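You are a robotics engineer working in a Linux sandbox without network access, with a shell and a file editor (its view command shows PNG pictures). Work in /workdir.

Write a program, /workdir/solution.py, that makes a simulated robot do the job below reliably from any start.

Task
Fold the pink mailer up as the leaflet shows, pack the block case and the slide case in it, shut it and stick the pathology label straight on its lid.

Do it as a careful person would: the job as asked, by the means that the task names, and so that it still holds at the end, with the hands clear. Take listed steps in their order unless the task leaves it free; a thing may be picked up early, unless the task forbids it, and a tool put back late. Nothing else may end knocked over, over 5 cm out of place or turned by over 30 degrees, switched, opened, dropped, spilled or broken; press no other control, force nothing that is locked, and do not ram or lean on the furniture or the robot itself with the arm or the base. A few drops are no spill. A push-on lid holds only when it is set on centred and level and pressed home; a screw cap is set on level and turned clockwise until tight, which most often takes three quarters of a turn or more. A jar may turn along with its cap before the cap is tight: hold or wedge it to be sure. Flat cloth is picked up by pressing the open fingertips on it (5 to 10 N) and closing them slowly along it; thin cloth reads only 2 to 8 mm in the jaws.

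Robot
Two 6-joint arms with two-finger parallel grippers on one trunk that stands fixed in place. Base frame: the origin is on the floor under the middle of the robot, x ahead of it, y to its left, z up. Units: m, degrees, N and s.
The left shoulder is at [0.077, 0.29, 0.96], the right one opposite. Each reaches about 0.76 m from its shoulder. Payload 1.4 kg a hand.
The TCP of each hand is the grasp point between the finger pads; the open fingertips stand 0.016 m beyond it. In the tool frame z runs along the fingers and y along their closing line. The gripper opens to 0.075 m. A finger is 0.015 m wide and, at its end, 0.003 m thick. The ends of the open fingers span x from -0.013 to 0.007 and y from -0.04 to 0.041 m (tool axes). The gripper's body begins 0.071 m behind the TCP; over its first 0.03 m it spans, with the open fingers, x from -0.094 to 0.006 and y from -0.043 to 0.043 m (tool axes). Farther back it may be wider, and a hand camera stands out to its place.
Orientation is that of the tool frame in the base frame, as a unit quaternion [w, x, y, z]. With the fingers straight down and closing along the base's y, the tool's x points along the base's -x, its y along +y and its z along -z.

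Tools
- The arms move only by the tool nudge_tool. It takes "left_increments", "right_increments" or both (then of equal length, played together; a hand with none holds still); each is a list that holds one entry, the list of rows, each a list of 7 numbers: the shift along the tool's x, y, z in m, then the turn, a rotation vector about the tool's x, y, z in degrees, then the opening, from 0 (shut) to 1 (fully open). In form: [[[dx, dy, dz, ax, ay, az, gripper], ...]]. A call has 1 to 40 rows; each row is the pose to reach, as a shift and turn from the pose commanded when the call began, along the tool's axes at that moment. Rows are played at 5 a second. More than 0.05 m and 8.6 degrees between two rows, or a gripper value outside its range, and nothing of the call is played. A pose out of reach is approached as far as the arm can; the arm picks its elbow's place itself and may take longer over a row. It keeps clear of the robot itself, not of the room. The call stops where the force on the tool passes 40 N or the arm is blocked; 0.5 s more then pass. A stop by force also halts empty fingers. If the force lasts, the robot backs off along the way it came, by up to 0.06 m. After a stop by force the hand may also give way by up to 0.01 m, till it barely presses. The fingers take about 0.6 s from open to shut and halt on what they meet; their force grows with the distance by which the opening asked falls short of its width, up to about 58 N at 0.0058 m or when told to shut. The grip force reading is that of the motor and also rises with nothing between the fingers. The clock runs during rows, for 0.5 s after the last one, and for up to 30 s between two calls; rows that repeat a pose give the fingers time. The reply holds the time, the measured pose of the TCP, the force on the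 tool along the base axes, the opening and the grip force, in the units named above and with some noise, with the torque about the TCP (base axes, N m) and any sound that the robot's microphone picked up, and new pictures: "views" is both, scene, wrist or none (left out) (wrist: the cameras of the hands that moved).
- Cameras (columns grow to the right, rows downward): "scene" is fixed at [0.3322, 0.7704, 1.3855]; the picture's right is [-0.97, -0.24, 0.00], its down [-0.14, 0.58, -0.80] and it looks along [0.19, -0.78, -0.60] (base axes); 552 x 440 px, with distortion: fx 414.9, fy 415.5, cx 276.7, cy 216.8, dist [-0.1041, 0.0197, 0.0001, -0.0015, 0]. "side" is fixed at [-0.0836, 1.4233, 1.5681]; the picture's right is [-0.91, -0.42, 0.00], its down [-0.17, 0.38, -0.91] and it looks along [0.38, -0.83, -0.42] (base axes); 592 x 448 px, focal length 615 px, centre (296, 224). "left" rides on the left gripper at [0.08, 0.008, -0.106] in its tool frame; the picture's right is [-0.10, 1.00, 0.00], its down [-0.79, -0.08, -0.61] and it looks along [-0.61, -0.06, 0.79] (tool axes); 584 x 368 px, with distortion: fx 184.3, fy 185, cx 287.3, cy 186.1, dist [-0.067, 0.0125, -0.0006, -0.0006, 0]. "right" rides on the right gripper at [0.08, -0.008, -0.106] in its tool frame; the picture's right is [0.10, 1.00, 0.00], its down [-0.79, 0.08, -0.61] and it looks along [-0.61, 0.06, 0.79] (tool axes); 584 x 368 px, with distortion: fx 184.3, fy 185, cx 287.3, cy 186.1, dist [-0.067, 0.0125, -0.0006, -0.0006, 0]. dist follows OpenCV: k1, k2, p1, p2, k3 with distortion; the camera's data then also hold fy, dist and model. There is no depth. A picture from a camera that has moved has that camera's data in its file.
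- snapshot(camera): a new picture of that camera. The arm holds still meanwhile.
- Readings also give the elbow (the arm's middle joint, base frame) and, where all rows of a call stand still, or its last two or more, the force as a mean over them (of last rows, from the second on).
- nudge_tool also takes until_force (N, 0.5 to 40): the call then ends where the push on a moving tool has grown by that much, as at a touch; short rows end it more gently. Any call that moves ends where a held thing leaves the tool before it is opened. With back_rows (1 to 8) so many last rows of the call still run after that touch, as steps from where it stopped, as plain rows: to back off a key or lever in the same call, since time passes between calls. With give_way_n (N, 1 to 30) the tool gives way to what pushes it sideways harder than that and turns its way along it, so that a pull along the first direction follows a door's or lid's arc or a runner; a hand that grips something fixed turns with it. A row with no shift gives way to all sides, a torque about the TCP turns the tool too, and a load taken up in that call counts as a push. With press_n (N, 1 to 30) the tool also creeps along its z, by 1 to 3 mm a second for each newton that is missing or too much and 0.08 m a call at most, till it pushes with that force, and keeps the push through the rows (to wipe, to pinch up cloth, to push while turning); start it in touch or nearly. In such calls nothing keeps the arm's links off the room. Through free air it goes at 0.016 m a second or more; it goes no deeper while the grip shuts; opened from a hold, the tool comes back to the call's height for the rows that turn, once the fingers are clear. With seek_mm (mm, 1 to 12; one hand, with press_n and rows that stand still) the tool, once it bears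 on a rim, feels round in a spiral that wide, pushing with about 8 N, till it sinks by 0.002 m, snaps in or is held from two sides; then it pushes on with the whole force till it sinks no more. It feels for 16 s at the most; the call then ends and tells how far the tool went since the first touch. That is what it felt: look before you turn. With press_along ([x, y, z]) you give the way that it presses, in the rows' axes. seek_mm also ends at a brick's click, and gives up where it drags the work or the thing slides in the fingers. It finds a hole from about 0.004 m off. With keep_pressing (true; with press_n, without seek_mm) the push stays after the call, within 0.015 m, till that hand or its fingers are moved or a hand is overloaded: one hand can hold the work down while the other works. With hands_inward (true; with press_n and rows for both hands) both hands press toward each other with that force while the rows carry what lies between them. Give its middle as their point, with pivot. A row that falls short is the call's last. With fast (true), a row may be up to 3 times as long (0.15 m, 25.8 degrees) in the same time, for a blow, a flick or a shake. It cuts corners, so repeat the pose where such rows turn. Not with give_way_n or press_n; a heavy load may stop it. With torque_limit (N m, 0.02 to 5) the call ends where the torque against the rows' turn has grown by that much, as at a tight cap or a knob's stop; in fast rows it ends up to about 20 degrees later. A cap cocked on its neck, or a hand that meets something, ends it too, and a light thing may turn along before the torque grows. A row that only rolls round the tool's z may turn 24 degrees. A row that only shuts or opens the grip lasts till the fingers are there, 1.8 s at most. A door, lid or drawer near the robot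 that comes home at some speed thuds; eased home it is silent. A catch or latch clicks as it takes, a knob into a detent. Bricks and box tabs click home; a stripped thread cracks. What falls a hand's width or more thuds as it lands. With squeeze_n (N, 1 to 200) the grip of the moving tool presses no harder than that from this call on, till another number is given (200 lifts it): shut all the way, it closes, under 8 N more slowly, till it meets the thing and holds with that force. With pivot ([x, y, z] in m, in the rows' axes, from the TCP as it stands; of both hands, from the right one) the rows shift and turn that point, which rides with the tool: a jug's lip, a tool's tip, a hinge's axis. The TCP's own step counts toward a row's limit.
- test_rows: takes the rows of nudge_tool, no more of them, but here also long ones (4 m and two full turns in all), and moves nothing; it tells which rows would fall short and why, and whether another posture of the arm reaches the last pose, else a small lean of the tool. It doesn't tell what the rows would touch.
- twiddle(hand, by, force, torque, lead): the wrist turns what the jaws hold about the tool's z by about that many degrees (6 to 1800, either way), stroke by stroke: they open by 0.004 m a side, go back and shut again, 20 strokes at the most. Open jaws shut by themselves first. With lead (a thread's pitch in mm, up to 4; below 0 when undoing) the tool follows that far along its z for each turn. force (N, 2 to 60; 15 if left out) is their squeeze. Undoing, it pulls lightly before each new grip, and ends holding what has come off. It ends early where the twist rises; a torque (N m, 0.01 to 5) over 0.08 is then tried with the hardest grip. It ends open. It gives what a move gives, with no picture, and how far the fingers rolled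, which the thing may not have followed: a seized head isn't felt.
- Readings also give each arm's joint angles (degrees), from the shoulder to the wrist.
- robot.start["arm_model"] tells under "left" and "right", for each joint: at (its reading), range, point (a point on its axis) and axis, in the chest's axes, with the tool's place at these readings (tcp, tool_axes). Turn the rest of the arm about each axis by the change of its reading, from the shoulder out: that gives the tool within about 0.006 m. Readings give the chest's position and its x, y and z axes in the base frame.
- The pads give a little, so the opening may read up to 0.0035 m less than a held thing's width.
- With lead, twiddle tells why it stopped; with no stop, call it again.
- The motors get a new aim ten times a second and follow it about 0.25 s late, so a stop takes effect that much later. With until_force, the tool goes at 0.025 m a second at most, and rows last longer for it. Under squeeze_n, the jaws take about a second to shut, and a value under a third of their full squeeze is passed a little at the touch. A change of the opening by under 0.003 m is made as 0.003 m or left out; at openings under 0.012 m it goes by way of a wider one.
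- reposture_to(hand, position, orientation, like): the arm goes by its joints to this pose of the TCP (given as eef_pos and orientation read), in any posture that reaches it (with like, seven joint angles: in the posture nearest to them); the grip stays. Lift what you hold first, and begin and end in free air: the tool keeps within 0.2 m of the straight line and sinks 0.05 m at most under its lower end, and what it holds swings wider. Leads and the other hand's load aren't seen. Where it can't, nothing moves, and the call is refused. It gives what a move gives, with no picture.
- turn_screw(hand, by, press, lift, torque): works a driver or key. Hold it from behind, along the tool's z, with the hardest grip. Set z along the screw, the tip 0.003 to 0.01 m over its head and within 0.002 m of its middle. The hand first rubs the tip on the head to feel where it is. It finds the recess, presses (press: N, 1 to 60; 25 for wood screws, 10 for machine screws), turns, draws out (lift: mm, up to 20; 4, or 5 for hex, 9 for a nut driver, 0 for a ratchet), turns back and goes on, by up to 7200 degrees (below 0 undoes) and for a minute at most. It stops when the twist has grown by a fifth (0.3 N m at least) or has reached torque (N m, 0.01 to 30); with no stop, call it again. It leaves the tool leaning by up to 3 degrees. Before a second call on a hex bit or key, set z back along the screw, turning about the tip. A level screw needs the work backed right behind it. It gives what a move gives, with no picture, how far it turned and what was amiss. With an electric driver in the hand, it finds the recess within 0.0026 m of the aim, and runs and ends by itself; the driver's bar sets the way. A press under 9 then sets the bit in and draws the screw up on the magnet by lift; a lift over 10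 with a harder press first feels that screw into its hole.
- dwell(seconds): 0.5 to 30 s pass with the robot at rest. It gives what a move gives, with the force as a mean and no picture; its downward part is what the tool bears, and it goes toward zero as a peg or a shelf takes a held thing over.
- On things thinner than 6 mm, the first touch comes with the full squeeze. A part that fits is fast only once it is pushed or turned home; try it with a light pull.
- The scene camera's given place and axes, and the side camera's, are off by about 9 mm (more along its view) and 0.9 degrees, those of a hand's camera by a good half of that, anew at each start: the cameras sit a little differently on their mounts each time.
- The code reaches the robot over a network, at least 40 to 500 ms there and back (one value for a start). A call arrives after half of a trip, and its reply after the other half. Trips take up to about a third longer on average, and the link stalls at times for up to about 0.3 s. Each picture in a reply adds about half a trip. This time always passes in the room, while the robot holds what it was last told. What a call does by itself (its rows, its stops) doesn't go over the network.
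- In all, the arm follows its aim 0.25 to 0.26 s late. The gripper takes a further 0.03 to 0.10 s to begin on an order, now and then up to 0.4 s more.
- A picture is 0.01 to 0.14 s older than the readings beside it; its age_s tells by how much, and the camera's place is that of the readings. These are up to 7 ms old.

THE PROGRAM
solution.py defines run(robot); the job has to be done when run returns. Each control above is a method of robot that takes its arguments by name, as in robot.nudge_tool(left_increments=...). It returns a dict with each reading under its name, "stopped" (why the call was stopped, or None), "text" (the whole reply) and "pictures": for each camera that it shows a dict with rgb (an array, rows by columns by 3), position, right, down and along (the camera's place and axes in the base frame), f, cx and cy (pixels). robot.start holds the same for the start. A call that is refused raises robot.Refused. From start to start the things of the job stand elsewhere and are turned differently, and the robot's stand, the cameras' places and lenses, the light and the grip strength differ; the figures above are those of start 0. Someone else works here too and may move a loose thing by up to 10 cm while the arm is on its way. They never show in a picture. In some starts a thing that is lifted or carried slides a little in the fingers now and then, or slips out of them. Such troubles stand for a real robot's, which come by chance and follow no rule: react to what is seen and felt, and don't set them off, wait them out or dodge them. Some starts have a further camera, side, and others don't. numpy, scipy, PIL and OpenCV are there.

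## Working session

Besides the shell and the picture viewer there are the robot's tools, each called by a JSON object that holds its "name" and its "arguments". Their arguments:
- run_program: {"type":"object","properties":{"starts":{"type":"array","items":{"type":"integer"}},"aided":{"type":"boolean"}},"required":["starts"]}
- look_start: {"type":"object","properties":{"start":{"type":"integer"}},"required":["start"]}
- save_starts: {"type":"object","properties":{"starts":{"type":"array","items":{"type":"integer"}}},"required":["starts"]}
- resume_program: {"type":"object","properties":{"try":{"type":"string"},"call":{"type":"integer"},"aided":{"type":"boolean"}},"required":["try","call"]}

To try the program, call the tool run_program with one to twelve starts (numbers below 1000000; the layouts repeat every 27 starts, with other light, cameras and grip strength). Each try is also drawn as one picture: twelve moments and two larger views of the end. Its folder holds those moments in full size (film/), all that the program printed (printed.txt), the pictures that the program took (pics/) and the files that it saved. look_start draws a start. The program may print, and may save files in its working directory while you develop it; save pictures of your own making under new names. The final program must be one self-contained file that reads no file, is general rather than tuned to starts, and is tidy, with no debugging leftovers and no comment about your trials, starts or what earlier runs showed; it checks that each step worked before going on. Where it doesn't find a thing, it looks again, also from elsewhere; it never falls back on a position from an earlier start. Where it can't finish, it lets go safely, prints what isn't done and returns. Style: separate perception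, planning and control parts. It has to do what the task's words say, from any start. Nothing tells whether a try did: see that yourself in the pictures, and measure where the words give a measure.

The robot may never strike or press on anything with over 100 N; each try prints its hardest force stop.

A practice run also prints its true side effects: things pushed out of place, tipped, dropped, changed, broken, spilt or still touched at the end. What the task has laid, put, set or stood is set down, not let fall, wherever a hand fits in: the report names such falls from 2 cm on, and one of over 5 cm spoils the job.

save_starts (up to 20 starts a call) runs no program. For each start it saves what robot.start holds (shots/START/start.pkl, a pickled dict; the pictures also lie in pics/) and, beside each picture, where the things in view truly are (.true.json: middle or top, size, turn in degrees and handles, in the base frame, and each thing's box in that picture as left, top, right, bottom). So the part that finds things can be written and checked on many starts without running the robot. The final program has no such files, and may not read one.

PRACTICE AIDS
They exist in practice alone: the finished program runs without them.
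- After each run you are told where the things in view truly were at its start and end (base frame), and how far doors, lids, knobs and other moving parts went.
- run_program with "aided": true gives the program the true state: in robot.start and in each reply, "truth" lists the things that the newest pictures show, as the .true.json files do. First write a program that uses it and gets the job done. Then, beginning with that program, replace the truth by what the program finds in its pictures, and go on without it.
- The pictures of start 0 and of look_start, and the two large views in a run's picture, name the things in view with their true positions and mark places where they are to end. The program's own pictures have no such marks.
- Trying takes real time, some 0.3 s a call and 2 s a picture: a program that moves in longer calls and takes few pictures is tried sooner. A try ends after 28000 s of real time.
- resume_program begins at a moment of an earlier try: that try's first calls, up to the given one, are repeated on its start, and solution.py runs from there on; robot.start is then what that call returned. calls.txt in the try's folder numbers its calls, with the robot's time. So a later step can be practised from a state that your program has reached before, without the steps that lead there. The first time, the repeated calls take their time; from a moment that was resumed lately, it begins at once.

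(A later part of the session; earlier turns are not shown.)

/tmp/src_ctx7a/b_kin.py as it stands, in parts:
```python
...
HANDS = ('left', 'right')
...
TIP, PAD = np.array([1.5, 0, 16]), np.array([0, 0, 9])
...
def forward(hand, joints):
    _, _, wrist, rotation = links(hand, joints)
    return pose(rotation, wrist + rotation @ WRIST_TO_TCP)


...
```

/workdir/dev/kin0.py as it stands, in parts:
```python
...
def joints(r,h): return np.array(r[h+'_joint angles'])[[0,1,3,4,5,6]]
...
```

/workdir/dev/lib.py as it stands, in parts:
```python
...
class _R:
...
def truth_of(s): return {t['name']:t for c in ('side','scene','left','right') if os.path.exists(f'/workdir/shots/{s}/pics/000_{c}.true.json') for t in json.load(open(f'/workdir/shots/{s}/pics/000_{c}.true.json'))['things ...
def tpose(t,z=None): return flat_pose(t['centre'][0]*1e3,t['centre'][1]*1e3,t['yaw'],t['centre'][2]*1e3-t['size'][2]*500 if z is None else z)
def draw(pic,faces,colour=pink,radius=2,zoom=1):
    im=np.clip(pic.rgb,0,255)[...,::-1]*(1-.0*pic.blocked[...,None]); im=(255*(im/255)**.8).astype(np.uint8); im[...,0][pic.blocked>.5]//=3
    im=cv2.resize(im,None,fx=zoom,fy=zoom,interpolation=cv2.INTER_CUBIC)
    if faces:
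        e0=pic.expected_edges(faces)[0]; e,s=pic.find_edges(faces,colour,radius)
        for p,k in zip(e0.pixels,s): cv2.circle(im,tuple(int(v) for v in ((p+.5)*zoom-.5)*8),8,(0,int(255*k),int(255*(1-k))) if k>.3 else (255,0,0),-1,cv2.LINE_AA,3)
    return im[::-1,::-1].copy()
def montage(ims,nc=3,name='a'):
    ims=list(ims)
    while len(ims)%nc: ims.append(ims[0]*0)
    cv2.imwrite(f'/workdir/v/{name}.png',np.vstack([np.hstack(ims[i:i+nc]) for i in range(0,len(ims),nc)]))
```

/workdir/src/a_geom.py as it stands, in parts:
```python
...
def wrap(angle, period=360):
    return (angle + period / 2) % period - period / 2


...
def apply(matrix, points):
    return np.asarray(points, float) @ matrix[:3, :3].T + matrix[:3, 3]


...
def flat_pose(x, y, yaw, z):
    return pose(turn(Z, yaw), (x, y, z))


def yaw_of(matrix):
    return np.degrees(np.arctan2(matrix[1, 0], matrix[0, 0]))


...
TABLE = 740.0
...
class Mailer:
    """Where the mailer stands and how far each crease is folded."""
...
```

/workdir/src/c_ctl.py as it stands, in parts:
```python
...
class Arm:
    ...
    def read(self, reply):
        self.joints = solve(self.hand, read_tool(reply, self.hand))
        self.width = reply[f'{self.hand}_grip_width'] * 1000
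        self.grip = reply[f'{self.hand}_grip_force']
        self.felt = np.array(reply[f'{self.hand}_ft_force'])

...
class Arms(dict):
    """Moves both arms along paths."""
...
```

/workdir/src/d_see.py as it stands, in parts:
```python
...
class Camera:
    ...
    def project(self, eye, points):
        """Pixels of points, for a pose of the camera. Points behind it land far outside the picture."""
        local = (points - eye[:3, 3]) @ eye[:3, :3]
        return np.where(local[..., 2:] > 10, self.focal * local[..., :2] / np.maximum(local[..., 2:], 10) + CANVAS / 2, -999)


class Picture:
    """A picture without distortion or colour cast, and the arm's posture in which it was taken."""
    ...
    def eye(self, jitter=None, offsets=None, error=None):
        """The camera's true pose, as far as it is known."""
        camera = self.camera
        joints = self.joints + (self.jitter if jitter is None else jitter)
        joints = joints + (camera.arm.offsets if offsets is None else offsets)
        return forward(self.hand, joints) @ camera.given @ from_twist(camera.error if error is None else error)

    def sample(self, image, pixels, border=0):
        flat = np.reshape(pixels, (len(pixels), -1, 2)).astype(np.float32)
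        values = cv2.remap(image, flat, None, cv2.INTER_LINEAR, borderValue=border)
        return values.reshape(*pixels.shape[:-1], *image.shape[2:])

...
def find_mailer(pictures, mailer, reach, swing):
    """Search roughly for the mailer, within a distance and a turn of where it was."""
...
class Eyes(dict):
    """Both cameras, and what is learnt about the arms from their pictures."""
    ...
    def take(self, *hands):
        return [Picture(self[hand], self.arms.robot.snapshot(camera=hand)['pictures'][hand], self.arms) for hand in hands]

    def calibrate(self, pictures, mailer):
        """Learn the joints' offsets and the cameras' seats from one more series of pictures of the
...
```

```bash
cd /workdir && sed -n 290,530p src/f_job.py; cat dev/fake.py; cat mk; cat dev/m1.py
```

```text
        return end >= 86

    def roll_over(self, hand):
        """Raise a side wall and roll its inner half down over the ears until the tab locks."""
        sign = SIDES[hand]
        outer, top, inner = (f'{hand} {part}' for part in ('outer', 'top', 'inner'))
        spot, row = 198.0, -6.0

        def scene(wall, over, lean, load=1.0):
            mailer = self.mailer.folded({outer: wall, top: over / 2, inner: over / 2})
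            frame = mailer.frames()[inner]
            rotation = self.turned(aim(lean * np.interp(wall, (30, 80), (0.3, 1)), -sign * np.interp(wall + over, (90, 170), (15, 0))))
            early = wall + over < 75
            point = apply(frame, (sign * (215 if early else spot), row, 0)) - 1.25 * frame[:3, 2]
            gap = np.clip(86 - sign * apply(inverse(mailer.place), point)[0] - 1.25 + np.interp(over, (90, 125), (12, 0)), 10, 70)
            gap = gap if over > 60 else 60.0
            finger = np.array([7, sign * (gap / 2 + 1.25), 16 - (215 - spot) * early])
            lever = spot - 150 if wall >= 90 else 115
            return Scene(Way(reaching(rotation, point, finger), gap, load * crease_moment(top) / lever * frame[:3, 2], 8),
                         mailer, (outer, top, inner, f'{hand} front ear', f'{hand} back ear'))

        start, bent = self.mailer.angles[outer], self.mailer.angles[top] + self.mailer.angles[inner]
        path = [(start, bent), (start + 12, bent + 8), (45, 22), (62, 28), (78, 36), (90, 45), (90, 65), (90, 85), (90, 105),
                (90, 125), (90, 145), (90, 162), (90, 178)]

        def trial(lean):
            for wall, over in path[::-2]:
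                way, mailer, touched = scene(wall, over, lean)
                yield self.planner.room(Stance(hand, *way[:3]), mailer, None, touched)

        lean, = self.planner.choose([(30,), (26,), (34,)], trial, enough=8)
        behind = shifted(scene(start, bent, lean).way.tool, self.turned(14 * sign * X))
        self.travel(hand, shifted(behind, 35 * Z), 60.0, then=[Way(behind, step=10), scene(start, bent, lean, 0.3).way])
        for part in (path[1:6], path[6:10], path[10:]):
            self.arms.move(**{hand: [scene(*point, lean).way for point in part]})
            peek(self, hand); show(self, 'roll %s' % (part[-1],), hand)

    def lock_side(self, hand):
        """Squeeze a rolled wall lightly and slide the pads down it, which draws the tab into its slot."""
        arm, gap = self.arms[hand], 7.6
        self.arms.heard = ''
        for wanted in (15, 15, 19, 12, 19, 15):
            self.arms.move(**{hand: [Way(arm.tool, 14.0, NO_FORCE, rows=2), Way(rows=1), Way(gap=gap, rows=1), Way(rows=2)]})
            top, grip = arm.tool, arm.grip
            down = unit(top[:3, 2] - Z)
            for depth in (3, 8, 13, 19) if 6 < grip < 23 else ():
                self.arms.move(**{hand: [Way(shifted(top, depth * down), force=1.3 * grip * down, rows=3)]})
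                print('gap %.1f grip %.1f' % (gap, grip), end=' '); show(self, 'dragged', hand)
                if 'click' in self.arms.heard:
                    self.arms.move(**{hand: [Way(arm.tool, 0.0, -16 * Z, rows=3)]})
                    return
                if (top[2, 3] - arm.tool[2, 3]) > 14 or np.linalg.norm(arm.felt) > 31:
                    break
            self.arms.move(**{hand: [Way(arm.tool, force=NO_FORCE, rows=3), Way(gap=14.0, rows=1), Way(top, step=8)]})
            gap += np.clip((grip - wanted) / 10, -1.5, 1.5)
        raise Failure(f'the {hand} side wall does not lock')

    def let_go(self, hand, gap, away):
        """Ease off, open the jaws and leave."""
        self.arms.move(hold=0, **{hand: [Way(force=NO_FORCE, rows=2), Way(gap=gap, rows=1), Way(rows=1),
                                         Way(shifted(self.arms[hand].goal, away), step=14)]})

    def pack(self, name, hand='right'):
        """Take a case by its long sides and set it down on the box's floor."""
        arm, (length, width, height), spot = self.arms[hand], CASES[name], PLACES[name]
        case, gap = self.see(name), CASES[name][1] + 16
        home = self.mailer.place @ pose(turn(Z, -90), (*spot, CARD))

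        def grip(tilt, lean):
            return reaching(turn(Z, 90) @ aim(lean, tilt), (9, 0, 13.5), PAD)

        def trial(*option):
            for place, opening in ((case, gap), (home, width + 12)):
                for rise in (0, 50):
                    yield self.planner.room(Stance(hand, shifted(place @ grip(*option), rise * Z), opening), self.mailer, None, ())

        held = grip(*self.planner.choose(product((0, 5, 10), (34, 30, 38)), trial, enough=8))
        self.travel(hand, shifted(case @ held, 45 * Z), gap, then=[Way(case @ held, step=10)])
        self.arms.settle(hand)
        self.arms.move(options={'squeeze_n': 25}, **{hand: [Way(gap=0.0, rows=1), Way(rows=2)]})
        show(self, 'gripped', hand); print(arm.grip)
        held = inverse(case) @ arm.tool
        target = home @ held
        self.arms.move(hold=0, **{hand: [Way(shifted(arm.tool, 50 * Z), step=14)]})
        self.travel(hand, shifted(target, self.turned((0, -25, 90))), 0.0, load=apply(inverse(held), block_cloud(CASES[name])),
                    then=[Way(shifted(target, 70 * Z), step=12), Way(shifted(target, 10 * Z), step=12)])
        peek(self, hand); show(self, 'above', hand); print(self.see(name)[:3, 3], apply(inverse(self.mailer.place), self.see(name)[:3, 3]))
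        self.arms.move(**{hand: [Way(target, step=5), Way(force=-2 * Z, rows=2)]})
        self.arms.move(hold=0, options={'squeeze_n': 200}, **{hand: [
            Way(gap=width + 12, force=NO_FORCE, rows=1), Way(rows=1), Way(shifted(target, self.turned((0, -12, 85))), step=14)]})
        peek(self, hand); show(self, 'packed', hand); print(apply(inverse(self.mailer.place), self.see(name)[:3, 3]), yaw_of(inverse(self.mailer.place) @ self.see(name)))

    def see(self, name):
        t = self.arms.robot.truth[name]
        return flat_pose(t['centre'][0] * 1e3, t['centre'][1] * 1e3, t['yaw'], t['centre'][2] * 1e3 - t['size'][2] * 500)

    def start_tuck(self, hand='right'):
        """Pinch the tuck flap from the side and fold it, though not so far that it loses its spring."""
        sign, start = SIDES[hand], self.mailer.angles['tuck']

        def scene(angle, slant, end, rest=start, gap=0.0):
            strain = np.clip((angle - rest) / (end - rest), 0, 1)
            mailer = self.mailer.folded({'tuck': angle, 'lid': self.mailer.angles['lid'] - 9 * strain})
            frame = mailer.frames()['tuck']
            along = -sign * cos(slant) * X - sin(slant) * Y
            edge = sign * sin(slant) * X - cos(slant) * Y
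            tool = reaching(np.column_stack([edge, np.cross(along, edge), along]), (54 * sign, 240, HALF_CARD), PAD)
            return Scene(Way(frame @ tool, gap, self.turned(3.3 * strain * Y), 8), mailer, ('tuck',))

        slant, end = self.hold_wall(OTHER[hand], {
            (slant, end): [scene(end, slant, end), scene(start, slant, end, gap=30)]
            for end, slant in product((88, 80, 72), (12, 22))})
        around = scene(start, slant, end, gap=30).way
        self.travel(hand, backed_off(around.tool, 45), around.gap, then=[around])
        self.arms.settle(hand)
        self.arms.move(**{hand: [Way(gap=0.0, rows=1), Way(rows=1)]})
        peek(self, hand); show(self, 'gripped', hand)
        self.arms.move(**{hand: [scene(angle, slant, end).way for angle in np.linspace(start, end, 8)[1:]]})
        peek(self, hand); show(self, 'folded', hand)
        self.arms.wait(3)
        rest = rest_angle(end) + 4
        ways = [scene(angle, slant, end, rest).way for angle in np.linspace(end, rest, 4)[1:]]
        self.arms.move(hold=0, **{hand: [*ways, Way(gap=24.0, rows=1), Way(rows=1), Way(backed_off(ways[-1].tool, 45))]})
        peek(self, hand); show(self, 'free', hand)

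    def set_wing(self, hand):
        sign = SIDES[hand]
        swings = [Swing(self.mailer, f'{hand} wing', (126.5 * sign, 168), turn(Z, sign * heading) @ aim(pitch, 0, spin * sign), sway=8)
                  for heading, pitch, spin in product((50, 40), (60, 50, 70), (90, 0))]
        self.push_over(hand, swings, partial(self.hold_wall, OTHER[hand]), 11, 168, 4)

    def follow(self, hand, parts):
        """Play the parts of a path, and after each make up for the force that was misjudged."""
        arm, extra = self.arms[hand], NO_FORCE
        for ways in parts:
            self.arms.move(hold=0, **{hand: [way._replace(force=way.force + extra) for way in ways]})
            extra = np.clip(extra + 0.5 * TIP_STIFFNESS * (apply(arm.goal, TIP) - apply(arm.tool, TIP)), -4, 4)
            peek(self, hand); show(self, 'follow %s' % extra, *HANDS)

    def shut_lid(self, hand):
        """Straddle the tuck flap's crease, one fingertip on the flap and one on the lid, lead the flap
        in behind the front wall and press the lid home."""
        sign, on_tuck, on_lid = SIDES[hand], 36.0, 30.0
        lid, tuck = self.mailer.angles['lid'], self.mailer.angles['tuck']

        def contacts(lid_angle, tuck_angle):
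            mailer = self.mailer.folded({'lid': lid_angle, 'tuck': tuck_angle})
            frames = Mailer(pose(), mailer.angles).frames()
            return (mailer, apply(frames['tuck'], (-22 * sign, 214 + on_tuck, 0)), frames['tuck'][:3, 2],
                    apply(frames['lid'], (-22 * sign, 214 - on_lid, 0)), frames['lid'][:3, 2])

        def scene(mailer, point, side, pitch, gap, inward, force):
            rotation = turn(X, pitch) @ aim(0, -sign * inward, 90 * sign)
            tool = reaching(rotation, point, (4, side * np.sign(rotation[1, 1]) * gap / 2, 16))
            return Scene(Way(self.mailer.place @ tool, gap, self.turned(force), 7), mailer, ('tuck', 'lid', 'front'))

        def leading(lid_angle, tuck_angle, inward):
            mailer, front, into_tuck, rear, into_lid = contacts(lid_angle, tuck_angle)
            pitch, gap = np.degrees(np.arctan2(*(rear - front)[:0:-1])), np.linalg.norm(rear - front)
            push = (crease_moment('tuck') / on_tuck * np.interp(tuck_angle, (tuck - 5, 88), (0, 1))
                    * np.interp(lid_angle, (30, 50), (1, 0.4)))
            bear = (0.8 * crease_moment('lid') - push * (on_tuck + 99.5 * cos(tuck_angle))) / (99.5 - on_lid)
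            if pitch < 0:
                pitch, gap, bear = 0, np.interp(pitch, (-20, 0), (62, gap)), 0
            return scene(mailer, front, -1, pitch, gap, inward, push * into_tuck + bear * into_lid)

        def pressing(lid_angle, pitch, gap, force, inward):
            mailer, _, _, rear, into_lid = contacts(lid_angle, 95)
            return scene(mailer, rear, 1, pitch, gap, inward, force * unit(into_lid - Z))

        inward = self.hold_rim(OTHER[hand], {
            inward: [leading(64, 116, inward), leading(lid, tuck, inward), pressing(90, 12, 62, 8, inward)]
            for inward in (25, 35, 15)})
        first = leading(lid, tuck, inward).way
        self.travel(hand, shifted(first.tool, 30 * Z), first.gap, then=[first])
        path = [[(lid + 4, (tuck + 85) / 2), (max(lid + 8, 14), 88)], [(max(lid + 10, 24), 92), (max(lid + 12, 30), 102)],
                [(34, 116)], [(46, 117)], [(57, 117)], [(65, 117)]]
        self.follow(hand, [[leading(*point, inward).way for point in part] for part in path])
        for point in ((69, 30, 40, 6), (76, 20, 54, 7), (84, 12, 62, 8), (90, 12, 62, 8)):
            self.arms.move(hold=0, **{hand: [pressing(*point, inward).way]})
            peek(self, hand); show(self, 'press', *HANDS)
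        self.let_go(OTHER[hand], 30, -35 * self.arms[OTHER[hand]].goal[:3, 2])
        self.arms.move(**{hand: [pressing(90, 12, 62, 15, inward).way._replace(rows=3)]})
        peek(self, hand); show(self, 'press', hand)
        self.arms.wait(8)
        self.let_up(hand)
        peek(self, hand); show(self, 'free', hand)
        self.rise(hand, [], 40)
        peek(self, hand); show(self, 'free', hand)

    def take_label(self, hand='right'):
        """Pinch the label's overhanging end and peel it off the feeder."""
        label = self.see('pathology label')
        grip = label @ reaching(aim(60, 0, 90), (0, 13 - LABEL[1] / 2, 0))
        around = shifted(grip, label[:3, :3] @ (0, -2, -4))
        self.travel(hand, backed_off(around, 40), 30.0, then=[Way(around, step=8)])
        self.arms.settle(hand)
        peek(self, hand); show(self, 'around', hand)
        self.arms.move(**{hand: [Way(grip, 0.0, rows=3), Way(rows=2)]})
        peek(self, hand); show(self, 'gripped', hand); print(self.arms.robot.truth['pathology label'])
        for back, up in ((2, 12), (12, 30), (35, 55), (50, 80)):
            self.arms.move(**{hand: [Way(shifted(grip, label[:3, :3] @ (0, -back, up)), step=6)]})
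            peek(self, hand); show(self, 'peel', hand); print(self.arms.robot.truth['pathology label'])

    def lay_label(self, free, hand='right'):
        """Set the label's far end on the lid, roll the rest down, and let go while the other hand presses it."""
        other, pitch, place = OTHER[hand], 55, self.mailer.place
        x, far = LABEL_PLACE[0], LABEL_PLACE[1] + LABEL[1] / 2
        droop = 90 - pitch + 6

        def held(slope, gap=0.0):
            reach = free * np.interp(slope, (0, droop), (0.985, 1))
            tip = (x, far - reach * cos(slope), RIM + reach * sin(slope))
            return place @ reaching(aim(pitch, 0, 90), tip, (TIP[0], -np.sign(aim(pitch, 0, 90)[2, 1]) * gap / 2, TIP[2]))

        def tell(tag):
            peek(self, *HANDS); show(self, tag, *HANDS); t = self.arms.robot.truth['pathology label']
            print('     label', apply(inverse(place), np.multiply(t['centre'], 1000)), t['yaw'], t['tilt'], t['foot_top_z'])

        def trial(rotation):
            presser = Stance(other, place @ reaching(rotation, (x, 12, RIM)), 0.0, -6 * Z)
            holder = Stance(hand, held(3))
            yield self.planner.room(presser, self.mailer, holder, ('lid',))

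        rotation, = self.planner.choose([(aim(back, inward, -spin),) for back, inward, spin in
                                         product((0, -12, 12), (35, 45, 25), (0, 45, 90))], trial)
        self.arms.move(**{hand: [Way(shifted(held(droop), 10 * Z), step=6)]})
        self.arms.settle(hand); tell('above')
        self.arms.move(**{hand: [Way(held(droop), step=3), Way(held(droop - 8), step=3)]}); tell('touch')
        self.arms.move(**{hand: [Way(held(slope), step=5) for slope in (25, 18, 12, 7, 3)]}); tell('down')
        press = place @ reaching(rotation, (x, 25, RIM))
        self.travel(other, shifted(press, 25 * Z), 0.0, then=[Way(press, step=7), Way(force=-6 * Z, rows=2)]); tell('press')
        along = self.turned(Y)
        self.arms.move(**{other: [Way(shifted(press, -25 * along), force=-6 * Z - 2 * along, step=6), Way(force=-6 * Z, rows=1)]}); tell('wiped')
        self.arms.move(**{hand: [Way(held(3, 12), 12.0, rows=3)]}); tell('open')
        self.arms.move(**{hand: [Way(shifted(held(3, 12), -20 * along), step=4)]}); tell('back')
        self.arms.move(**{hand: [Way(shifted(held(3, 12), -40 * along + 20 * Z), step=6)]}); tell('away')
        self.arms.move(**{hand: [Way(shifted(held(3, 12), self.turned((90, -40, 40))))]})
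        self.arms.move(**{other: [Way(shifted(press, -66 * along), force=-6 * Z - 2 * along, step=6), Way(force=-6 * Z, rows=1)]}); tell('wiped')
        self.let_up(other); tell('up')
# kinematic stand-in for the robot: runs solution.py offline to catch planning errors.  fake.py START [ckpt]
import sys,pickle,json,os,numpy as np
from scipy.spatial.transform import Rotation as R_
os.makedirs('/tmp/fake',exist_ok=True); os.chdir('/tmp/fake')
G={'__name__':'sol'}; exec(compile(open(os.environ.get('SOL','/workdir/solution.py')).read(),'solution.py','exec'),G)
class Fake:
    class Refused(Exception): pass
    def __init__(s,n):
        s.start=pickle.load(open(f'/workdir/shots/{n}/start.pkl','rb')); s.r={k:v for k,v in s.start.items() if k!='pictures'}
        s.start['truth']=json.load(open(f'/workdir/shots/{n}/pics/000_scene.true.json'))['things']; s.r['truth']=[]
        s.cmd={h:G['read_tool'](s.start,h) for h in('left','right')}; s.r['text']=''; s.r['stopped']=None
    def nudge_tool(s,**k):
        n=max(len(v[0]) for a,v in k.items() if 'incre' in a); worst=1e9
        for i in range(n):
            T={h:s.cmd[h]@G['from_twist'](np.array(k[h+'_increments'][0][i][:6])*[1e3,1e3,1e3,1,1,1]) if h+'_increments' in k else s.cmd[h] for h in s.cmd}
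            worst=min(worst,G['arms_apart'](T))
        if worst<float(os.environ.get('AP',5)): print('   !! arms apart %.0f'%worst)
        for h in s.cmd:
            if h+'_increments' in k:
                rows=np.array(k[h+'_increments'][0]); assert len(rows)<=40
                s.cmd[h]=M=s.cmd[h]@G['from_twist'](rows[-1,:6]*[1e3,1e3,1e3,1,1,1])
                arm=ARMS.get(h)
                if arm is not None: M=G['forward'](h,G['solve'](h,arm.goal)-arm.offsets)
                if 1: x,y,z,w=R_.from_matrix(M[:3,:3]).as_quat()
                s.r[h+'_eef_pos']=M[:3,3]/1e3; s.r[h+'_orientation']=[w,x,y,z]; s.r[h+'_grip_width']=max(rows[-1,6]*.075,.002)
        s.r['time']+=len(rows)*.2+.7; s.r['text']='chest click'; s.r['left_grip_force']=s.r['right_grip_force']=15.; return dict(s.r)
    def test_rows(s,**k): return dict(text='')
    def dwell(s,seconds): s.r['time']+=seconds; return dict(s.r)
    def snapshot(s,camera): return dict(text='',stopped=None,pictures={camera:s.start['pictures'].get(camera)})
ARMS={}; init=G['Arm'].__init__
def _init(a,hand,*r): init(a,hand,*r); ARMS[hand]=a
G['Arm'].__init__=_init
f=Fake(int(sys.argv[1]))
if len(sys.argv)>2:
    import __main__; __main__.Arm=G['Arm']
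G['FAKE']=f; G['run'](f)
#!/bin/bash
# ./mk main.py : builds solution.py from the modules, the harness and a main
cd /workdir; cat src/[a-g]_*.py src/h.py $1 > solution.py; python3 -m py_compile solution.py
def run(robot):
    job=Job(Spy(robot)); restore(job,'053_start20/ck_label'); A=job.arms
    job.lay_label(72)
    B=job.mailer.place
    job.travel('left',B@reaching(aim(0,45,90),(-50,0,130)),0.0); A.wait(10)
    peek(job,'left','scene'); print(A.robot.truth['pathology label']); checkpoint(job,'laid')
```

```bash
cd /workdir && cat > dev/t2.py <<'EOF'
exec(open('/workdir/dev/lib.py').read())
def load(run):
    start,data=pickle.load(open(f'/workdir/runs/{run}/data.pkl','rb'))
    A=Arms(_R(start)); E=Eyes(A); pics={}; touches=[]
    for hand,tag,pic,last,truth in data:
        A.take(last)
        if pic is None: touches.append((hand,A[hand].joints.copy())); continue
        pics[hand,tag]=Picture(E[hand],pic,A); T=truth
    return A,E,pics,touches,T
if __name__=='__main__':
  for run in sys.argv[2:]:
    A,E,pics,touches,T=load('055_start'+run)
    true=tpose(T['pink mailer'],TABLE)
    tags=sys.argv[1]
    t=time.time()
    m=find_mailer([pics['left','A'],pics['right','A']],Mailer(flat_pose(450,100,0,TABLE)),280,180)
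    m=E.calibrate([p for (h,g),p in pics.items() if g in tags],m)
    print(run,'t %.1f'%(time.time()-t),'strain',E.strain)
    if m is None: continue
    print(' blank err',m.place[:3,3]-true[:3,3],'%.2f'%wrap(yaw_of(m.place)-yaw_of(true)))
    with np.printoptions(precision=2):
        for h in HANDS: print(' ',h,A[h].offsets,E[h].error)
        print('  doubts',E.doubts[:28])
        print('  touch',[(h[0],apply(forward(h,j+A[h].offsets),TIP)[2].round(1)) for h,j in touches])
EOF
python3 dev/t2.py ABCDEFGH 20
```

```text
     sighting left 0.74 n135 [391.  36.] [-0.1 -0.5 -0.7  0.9 -1.  -0.1]
     sighting left 0.78 n164 [401.4  25.8] [ 0.  -0.1 -0.1 -1.3 -0.6 -1.2]
     sighting left 0.84 n176 [395.8  24.8] [-0.1 -0.4 -0.4 -0.5 -0.5 -0.6]
     sighting left 0.90 n207 [392.1  31.9] [ 0.  -0.5 -0.4  0.4 -0.  -0.6]
     sighting left 0.80 n176 [393.2  33.7] [ 0.  -0.6 -0.9  2.7  0.4 -2. ]
     sighting left 0.91 n166 [402.3  27.7] [ 0.1 -0.5 -0.4 -0.2 -0.6 -1.3]
     sighting left 0.86 n180 [396.9  32.7] [-0.1 -0.5 -0.7  0.7  0.2  0.2]
     sighting left 0.84 n181 [404.2  27.7] [-0.  -0.2 -0.2 -1.1 -0.3 -1.1]
     sighting right 0.81 n142 [386.4  40.1] [-0.  -0.5 -0.7  0.4 -0.7 -0.1]
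     sighting right 0.88 n169 [394.   39.3] [ 0.  -0.4 -0.4  0.7 -0.1  0.2]
     sighting right 0.86 n189 [388.9  43.9] [-0.  -0.3 -0.3  0.1 -0.4  0.2]
     sighting right 0.92 n202 [385.1  41. ] [-0.  -0.4 -0.3  0.2 -1.3 -0. ]
     sighting right 0.87 n210 [391.5  41.3] [-0.  -0.3 -0.4  0.6 -0.7 -0.2]
     sighting right 0.92 n167 [394.4  39.1] [ 0.  -0.4 -0.3  0.3 -0.5 -0.4]
     sighting right 0.88 n183 [388.5  42.5] [-0.  -0.3 -0.4  0.2 -0.9  0.3]
     sighting right 0.91 n180 [395.3  40.5] [ 0.  -0.2 -0.3  0.2 -0.4  0.1]
20 t 9.1 strain [0.9 0.6 2.2 1.6 2.  0.8 0.7 1.1 1.2 0.3 1.5 0.8 1.  0.8 0.6 0.8]
 blank err [ 0.1  2.1 -0.9] -0.29
  left [-0.54 -0.27  0.71 -0.86 -1.01 -3.85] [ 1.76  4.93 -5.08  0.52 -0.02  0.04]
  right [-0.45 -0.05  0.32 -0.43 -1.08 -0.42] [-2.83  1.55 -4.19 -0.39 -0.19 -0.1 ]
  doubts [0.17 0.24 0.3  0.22 0.1  0.37 0.82 0.53 0.63 0.09 0.22 0.28 0.15 0.25 0.33 0.23 0.1  0.37 0.83 0.51 0.66 0.09 0.22 0.27 0.97 0.83 1.15 0.15]
  touch [('l', np.float64(742.3)), ('l', np.float64(743.7)), ('r', np.float64(742.7)), ('r', np.float64(743.1))]
```

```bash
cd /workdir && (python3 dev/t2.py ABCDEFGH 0 1 8 | grep -v sighting > /tmp/o1 &  python3 dev/t2.py ABCDEFGH 11 17 | grep -v sighting > /tmp/o2; wait; cat /tmp/o1 /tmp/o2 | grep -v doubts)
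```

```text
0 t 9.7 strain [1.8 0.8 1.  1.4 2.1 0.7 1.3 1.5 1.9 1.2 2.1 1.8 2.1 1.1 0.7 1.3]
 blank err [ 0.5  0.4 -3.1] -0.67
  left [-0.33 -0.33  1.01 -1.69 -0.7  -1.15] [-10.04   1.14  -4.11   0.15  -0.3    0.01]
  right [-1.03  0.43  0.63 -0.29 -1.43 -1.71] [-2.74 -4.45 -1.08  0.21 -0.16 -0.11]
  touch [('l', np.float64(739.0)), ('l', np.float64(740.4))]
1 t 8.1 strain [0.9 0.4 1.8 1.5 1.5 1.3 0.4 1.  2.1 0.8 2.3 1.6 1.8 1.8 1.  1.1]
 blank err [-9.9  3.4 -0.7] 0.47
  left [-0.65  0.6  -0.18  2.81  0.39 -0.1 ] [ 2.77  2.95 -7.9  -0.01  0.41  0.26]
  right [ 1.22  0.04  0.25  1.23  2.35 -2.38] [ 0.24 -0.44 -4.41 -0.21 -0.44 -0.4 ]
  touch [('l', np.float64(740.2)), ('l', np.float64(741.2)), ('r', np.float64(742.4)), ('r', np.float64(743.9))]
8 t 8.0 strain [1.7 1.1 1.6 1.7 1.4 1.4 2.2 0.9 1.3 0.9 1.1 2.2 1.8 0.5 1.2 1. ]
 blank err [-5.3 -3.5 -1. ] -0.23
  left [ 0.08 -0.43  0.65  1.02  0.15  1.97] [ 1.87 -0.45 -9.24 -0.12  0.28  0.13]
  right [ 0.02  0.99 -0.48  0.93  0.67 -2.22] [-1.32 -0.31  8.9  -0.54 -0.15 -0.15]
  touch [('l', np.float64(743.8)), ('l', np.float64(744.3))]
11 t 10.7 strain [1.3 1.5 1.4 1.2 1.3 1.3 1.8 1.3 1.8 0.7 1.6 1.1 0.8 0.6 0.8 1.7]
 blank err [ 6.5 -9.5 -0.5] -1.74
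  left [ 1.02  0.11  0.12 -2.67 -0.37  2.31] [ 3.65  6.09  0.65 -0.3   0.81  0.5 ]
  right [-1.89  0.36 -0.03  1.69  0.2   2.23] [ 5.5   2.71  2.22 -0.14 -0.27 -0.27]
  touch [('l', np.float64(740.7)), ('l', np.float64(741.2))]
17 t 9.4 strain [1.3 0.7 0.8 1.6 1.5 0.4 1.  0.7 2.4 0.9 0.4 1.8 3.1 1.8 1.5 1. ]
 blank err [-1.6 -0.6 -1.2] -0.79
  left [ 1.11  0.21 -0.09 -0.49  1.37 -5.24] [ 3.25  0.09 -4.21  0.23 -0.25 -0.13]
  right [-0.15 -0.26  0.39  0.61  0.84 -0.7 ] [-1.17 -0.78 -3.45  0.36 -0.15 -0.11]
  touch [('l', np.float64(740.2)), ('l', np.float64(741.8)), ('r', np.float64(743.1)), ('r', np.float64(744.6))]
```

```bash
cd /workdir && python3 - <<'EOF'
import pickle,numpy as np
for s in (0,1,8,11,17,20):
    start,data=pickle.load(open(f'runs/055_start{s}/data.pkl','rb'))
    print(s,{(tuple(t['pink mailer']['centre']),t['pink mailer']['yaw']) for h,g,p,l,t in data if t}, start['chest position'] if 'chest position' in start else [k for k in start if 'chest' in k])
print(start['arm_model']['left'])
EOF
python3 dev/t2.py ABCDEFGH 11
```

```text
0 {((0.431, 0.192, 0.741), -110.0)} [0.0001, 0.0002, 0.9598]
1 {((0.478, 0.057, 0.741), -112.0)} [-0.0001, 0.0, 0.96]
8 {((0.486, 0.223, 0.742), 144.0), ((0.486, 0.223, 0.741), 144.0)} [0.0, -0.0001, 0.9599]
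11 {((0.439, 0.167, 0.741), -85.0), ((0.439, 0.167, 0.742), -85.0)} [0.0001, -0.0001, 0.96]
17 {((0.415, -0.028, 0.741), 53.0)} [-0.0, -0.0, 0.9599]
20 {((0.389, 0.033, 0.741), -87.0), ((0.389, 0.033, 0.742), -87.0)} [-0.0, 0.0, 0.96]
{'at': [46.41, 21.01, 0.0, 82.83, 75.5, 90.24, 45.68], 'range': [[-148.0, 173.0], [-88.0, 118.0], [0.0, 0.0], [2.0, 175.0], [-88.0, 88.0], [2.0, 178.0], [-118.0, 118.0]], 'point': [[0.06, 0.3, -0.0409], [0.0738, 0.2855, 0.0], [0.0738, 0.2855, 0.0], [0.139, 0.2169, 0.2465], [0.313, 0.0343, 0.2461], [0.3408, 0.005, 0.1726], [0.3139, 0.0335, 0.1368]], 'axis': [[0.0, 0.0, -1.0], [0.7243, 0.6895, 0.0], [0.0, 0.0, 0.0], [0.7243, 0.6895, 0.0], [0.7243, 0.6895, 0.0], [0.6895, -0.7242, 0.0116], [-0.011, 0.0055, 0.9999]], 'slides': [False, False, False, False, False, False, False], 'tcp': [0.2714, 0.0333, 0.0053], 'tool_axes': [[-0.9999, 0.0127, -0.0111], [0.0127, 0.9999, -0.0053], [0.011, -0.0055, -0.9999]]}
     sighting left 0.80 n124 [441.6 158.3] [-0.1 -0.5 -0.5 -1.6  0.6  0.6]
     sighting left 0.89 n160 [443.2 159. ] [-0.  -0.1 -0.2  0.1 -0.1  0.1]
     sighting left 0.87 n189 [435.5 162.1] [ 0.  -0.1 -0.1 -0.8  0.4 -0.5]
     sighting left 0.90 n212 [444.6 167.7] [-0.1 -0.3 -0.3 -2.1 -1.  -0.8]
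     sighting left 0.91 n182 [448.9 160.3] [-0.2 -1.1 -1.1 -0.8 -0.1  2.2]
     sighting left 0.93 n165 [440.3 157.5] [-0.1 -0.1 -0.1 -1.1 -0.5 -0.8]
     sighting left 0.91 n194 [435.9 159.9] [-0.1 -0.5 -0.5 -1.4 -1.  -0.4]
     sighting left 0.91 n193 [438.6 157.2] [-0.1  0.   0.  -0.5 -0.3 -0.2]
     sighting right 0.73 n110 [416.5 167.5] [ 0.1  0.1 -0.   1.4  0.7  0.5]
     sighting right 0.82 n144 [423.3 170.1] [ 0.   0.  -0.1  2.5  0.3  2.1]
     sighting right 0.84 n206 [422.3 164.8] [ 0.1 -0.2 -0.1  2.8  0.7  1.9]
     sighting right 0.87 n194 [434.9 167.4] [-0.   0.1  0.1  1.5  0.3  1. ]
     sighting right 0.83 n224 [429.2 169. ] [-0.1  0.3  0.2  0.5 -0.6  0.1]
     sighting right 0.93 n169 [424.6 168.9] [-0.1  0.1  0.1  2.   0.4  1.8]
     sighting right 0.81 n148 [426.6 164.1] [-0.1  0.1  0.1  1.9  0.1  0.9]
     sighting right 0.91 n172 [423.5 168.2] [-0.1  0.   0.   2.5  0.2  2. ]
11 t 8.3 strain [1.3 1.5 1.4 1.2 1.3 1.3 1.8 1.3 1.8 0.7 1.6 1.1 0.8 0.6 0.8 1.7]
 blank err [ 6.5 -9.5 -0.5] -1.74
  left [ 1.02  0.11  0.12 -2.67 -0.37  2.31] [ 3.65  6.09  0.65 -0.3   0.81  0.5 ]
  right [-1.89  0.36 -0.03  1.69  0.2   2.23] [ 5.5   2.71  2.22 -0.14 -0.27 -0.27]
  doubts [0.16 0.24 0.31 0.21 0.1  0.36 0.8  0.51 0.71 0.09 0.22 0.27 0.14 0.25 0.39 0.26 0.11 0.36 0.86 0.5  0.71 0.1  0.22 0.28 1.08 0.8  1.09 0.13]
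  touch [('l', np.float64(740.7)), ('l', np.float64(741.2))]
```

```bash
cd /workdir && cat > dev/t3.py <<'EOF'
__name__='x'
exec(open('/workdir/dev/t2.py').read())
ims=[]
for run in (0,1,8,11,17,20):
    A,E,pics,touches,T=load('055_start%d'%run)
    xs,ys=np.arange(950,150,-2.),np.arange(600,-500,-2.)
    G=np.array([[(x,y,TABLE) for y in ys] for x in xs])
    acc=0;w=0
    for k in (('left','A'),('right','A')):
        p=pics[k]; px=p.camera.project(p.eye(),G)
        m=(1-p.sample(p.blocked,px,1))[...,None]*(1/(1+((G[...,1]-p.eye()[1,3])/100)**4))[...,None]
        acc=acc+p.sample(p.rgb,px)*m; w=w+m
    ims.append(np.clip(acc/(w+1e-9),0,255).astype(np.uint8)[...,::-1])
montage(ims,3)
for s in range(27):
    T=truth_of(s); m=T['pink mailer']; l=T['pathology label']
    print(s,'M',[round(v*1e3) for v in m['centre'][:2]],m['yaw'],'L',[round(v*1e3) for v in l['centre'][:2]],l['yaw'],[n for n in T if 'mailer' not in n and 'case' not in n and 'label' not in n])
EOF
python3 dev/t3.py
```

```text
0 M [431, 192] -110.0 L [646, -204] -102.0 []
1 M [478, 57] -112.0 L [738, -233] -95.0 []
2 M [404, 277] -104.0 L [571, -110] -90.0 []
3 M [431, 208] -58.0 L [654, -148] -96.0 []
4 M [402, 119] 5.0 L [566, -223] -89.0 []
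5 M [383, -9] -105.0 L [633, -298] -90.0 []
6 M [417, 56] -106.0 L [677, -298] -93.0 []
7 M [344, 199] -131.0 L [574, -137] -91.0 ['dispatch board']
8 M [486, 223] 144.0 L [621, -160] -90.0 []
9 M [484, 245] -58.0 L [736, -141] -98.0 []
10 M [475, -3] -89.0 L [694, -285] -86.0 []
11 M [439, 167] -85.0 L [611, -200] -97.0 []
12 M [377, 54] -109.0 L [656, -250] -97.0 []
13 M [445, 91] -153.0 L [643, -282] -93.0 []
14 M [414, 156] -43.0 L [642, -232] -85.0 []
15 M [445, 106] -87.0 L [667, -248] -94.0 []
16 M [475, 225] -80.0 L [712, -142] -99.0 []
17 M [415, -28] 53.0 L [641, -277] -88.0 []
18 M [447, 179] -105.0 L [662, -143] -87.0 []
19 M [388, 221] -87.0 L [566, -179] -86.0 []
20 M [389, 33] -87.0 L [664, -231] -87.0 []
21 M [395, 99] -76.0 L [628, -232] -86.0 []
22 M [371, 142] -62.0 L [581, -254] -96.0 []
23 M [454, 133] -138.0 L [627, -241] -86.0 ['dispatch board']
24 M [487, 240] -67.0 L [683, -141] -97.0 []
25 M [371, 222] -115.0 L [628, -176] -86.0 []
26 M [478, 182] -104.0 L [723, -209] -100.0 []
```

View /workdir/v/a.png

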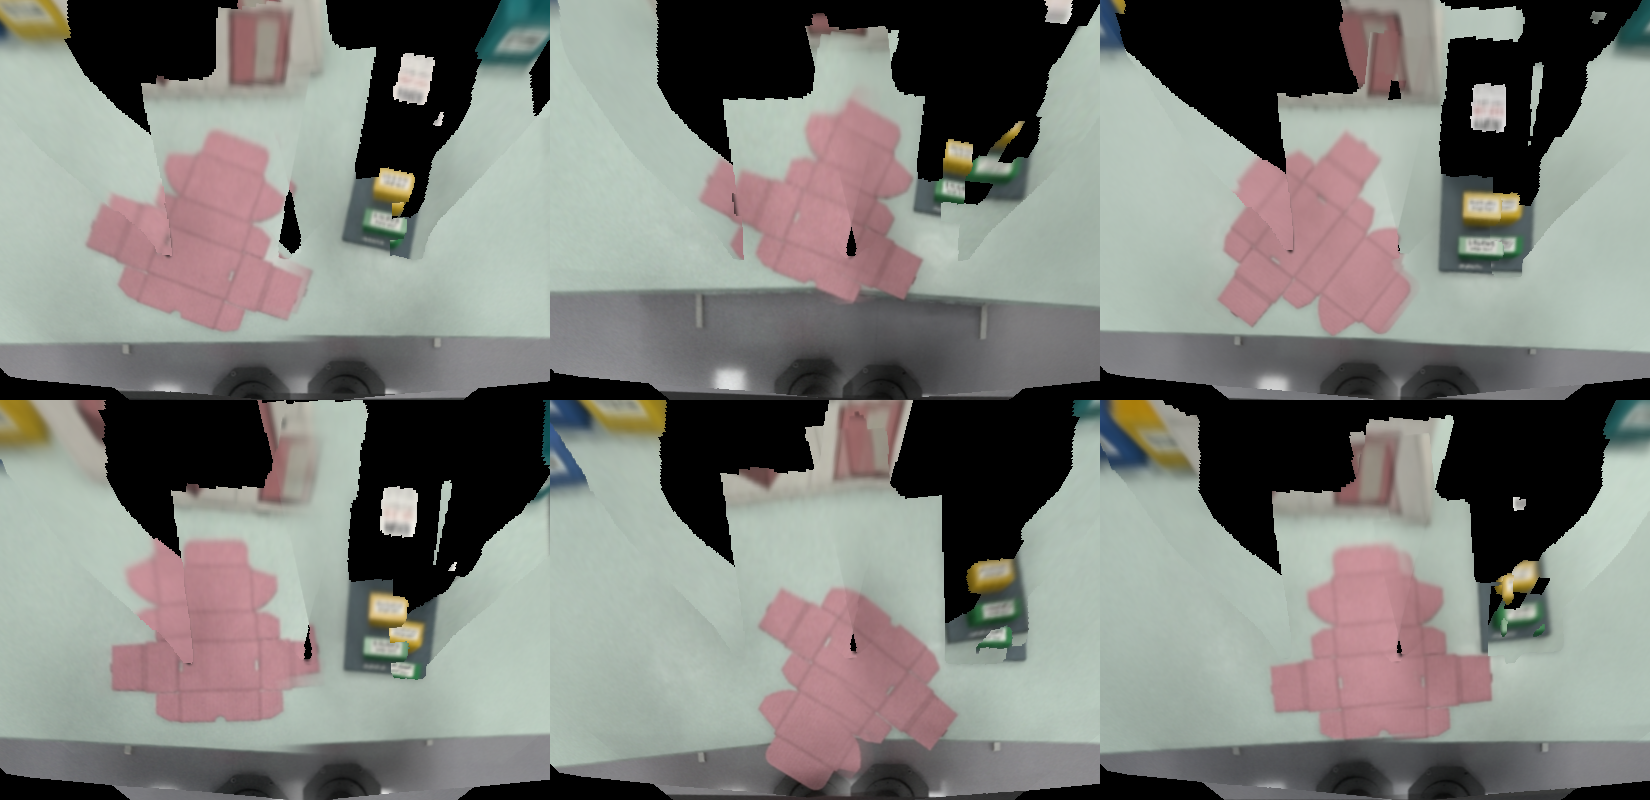

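```bash
cd /workdir && ls runs/039_start20/pics | head -8; ls runs/04[0-9]_start20/pics/*.png | wc -l; python3 - <<'EOF'
import cv2,glob,numpy as np
fs=[]
for r,ks in (('039',(3,9,14,20)),('041',(2,5)),('044',(1,6)),('049',(3,12)),('052',(1,4))):
    g=sorted(glob.glob(f'/workdir/runs/{r}_start20/pics/*_left.png')+glob.glob(f'/workdir/runs/{r}_start20/pics/*_right.png'))
    fs+=[g[min(k,len(g)-1)] for k in ks]
ims=[cv2.imread(f)[::-1,::-1] for f in fs]
cv2.imwrite('/workdir/v/a.png',np.vstack([np.hstack(ims[i:i+3]) for i in range(0,12,3)])); print(fs)
EOF
```

```text
049_left.json
049_left.png
055_left.json
055_left.png
058_left.json
058_left.png
062_left.json
062_left.png
99
['/workdir/runs/039_start20/pics/062_left.png', '/workdir/runs/039_start20/pics/098_right.png', '/workdir/runs/039_start20/pics/135_left.png', '/workdir/runs/039_start20/pics/149_left.png', '/workdir/runs/041_start20/pics/141_left.png', '/workdir/runs/041_start20/pics/152_left.png', '/workdir/runs/044_start20/pics/200_left.png', '/workdir/runs/044_start20/pics/208_left.png', '/workdir/runs/049_start20/pics/294_left.png', '/workdir/runs/049_start20/pics/317_left.png', '/workdir/runs/052_start20/pics/310_left.png', '/workdir/runs/052_start20/pics/317_left.png']
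```

View /workdir/v/a.png

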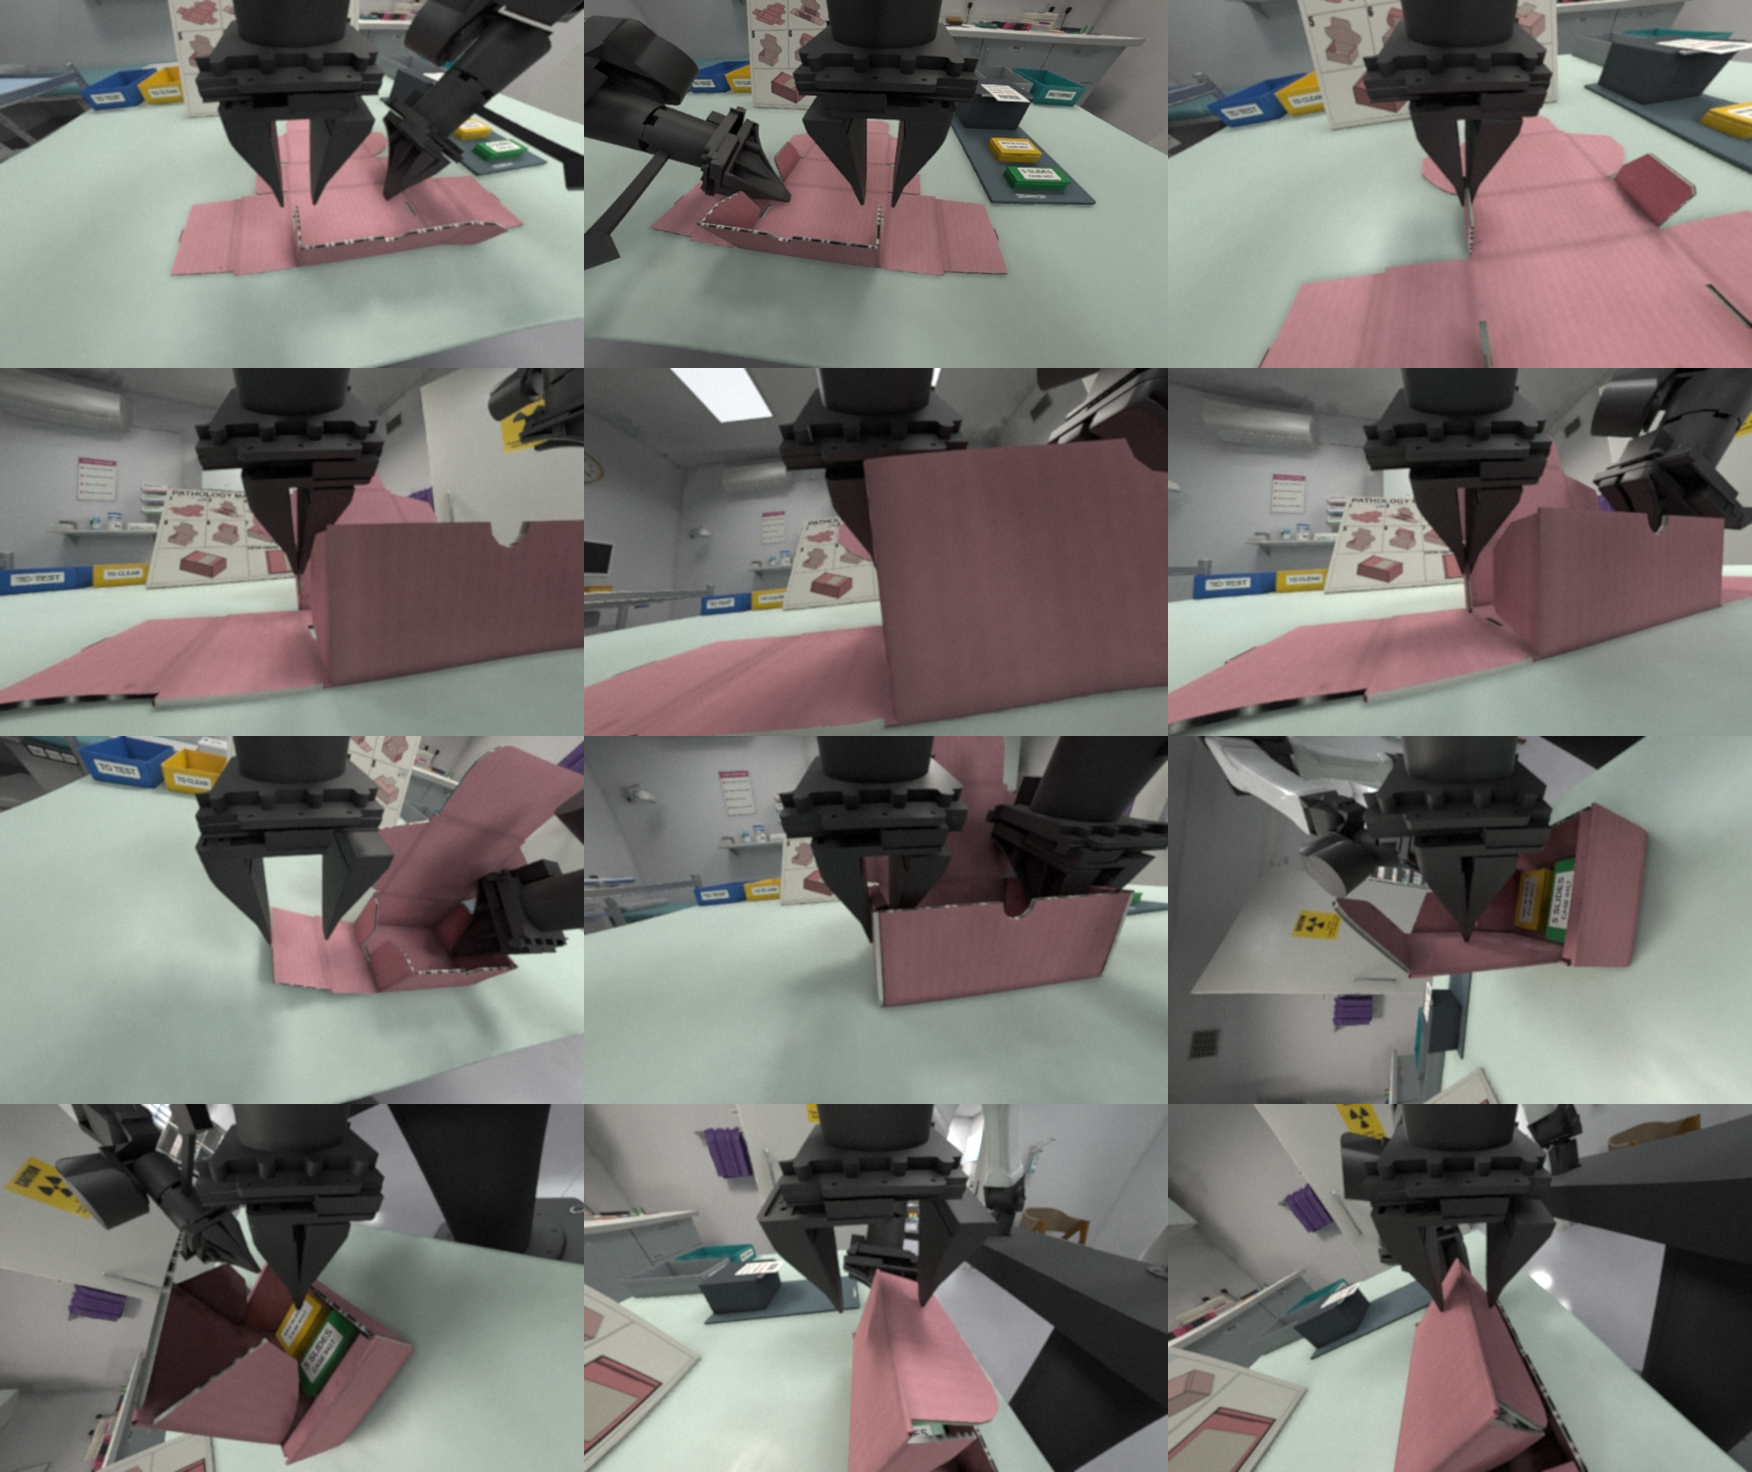

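```bash
cd /workdir && cat > dev/t3.py <<'EOF'
__name__='x'
exec(open('/workdir/dev/t2.py').read())
ims=[]
for run in (0,1,11):
    A,E,pics,touches,T=load('055_start%d'%run)
    for k in (('right','A'),('right','H'),('left','B')):
        p=pics[k]; c=p.soft
        m=np.zeros(c.shape); 
        for f,col in ((white,(255,255,255)),(table_top,(120,120,120)),(pink,(200,0,200)),(yellow,(0,255,255)),(green,(0,255,0))): w=f(c)[...,None]*1.; m=m*(1-w)+w*np.array(col)
        ims.append(np.vstack([draw(p,None),m.astype(np.uint8)[::-1,::-1]])[:,40:600])
    p=pics['right','A']; L=tpose(T['pathology label']); px=p.camera.project(p.eye(),apply(L,[(x,y,0) for x in (-20,0,20) for y in (-30,0,30)]))
    print(p.sample(p.soft,px).round())
montage([cv2.resize(i,None,fx=.8,fy=.8,interpolation=cv2.INTER_AREA) for i in ims[:8]],4)
EOF
python3 dev/t3.py
```

```text
[[115. 114. 112.]
 [203. 197. 192.]
 [218. 210. 205.]
 [113. 112. 111.]
 [189. 184. 181.]
 [217. 211. 205.]
 [112. 111. 109.]
 [219. 211. 206.]
 [218. 212. 207.]]
[[29. 28. 28.]
 [30. 30. 29.]
 [28. 28. 28.]
 [28. 28. 28.]
 [29. 28. 29.]
 [28. 28. 28.]
 [28. 28. 27.]
 [29. 29. 28.]
 [32. 32. 31.]]
[[180. 179. 175.]
 [223. 211. 204.]
 [213. 211. 204.]
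 [195. 195. 191.]
 [220. 206. 198.]
 [215. 213. 206.]
 [ 72.  75.  75.]
 [ 95.  98. 100.]
 [ 80.  83.  86.]]
```

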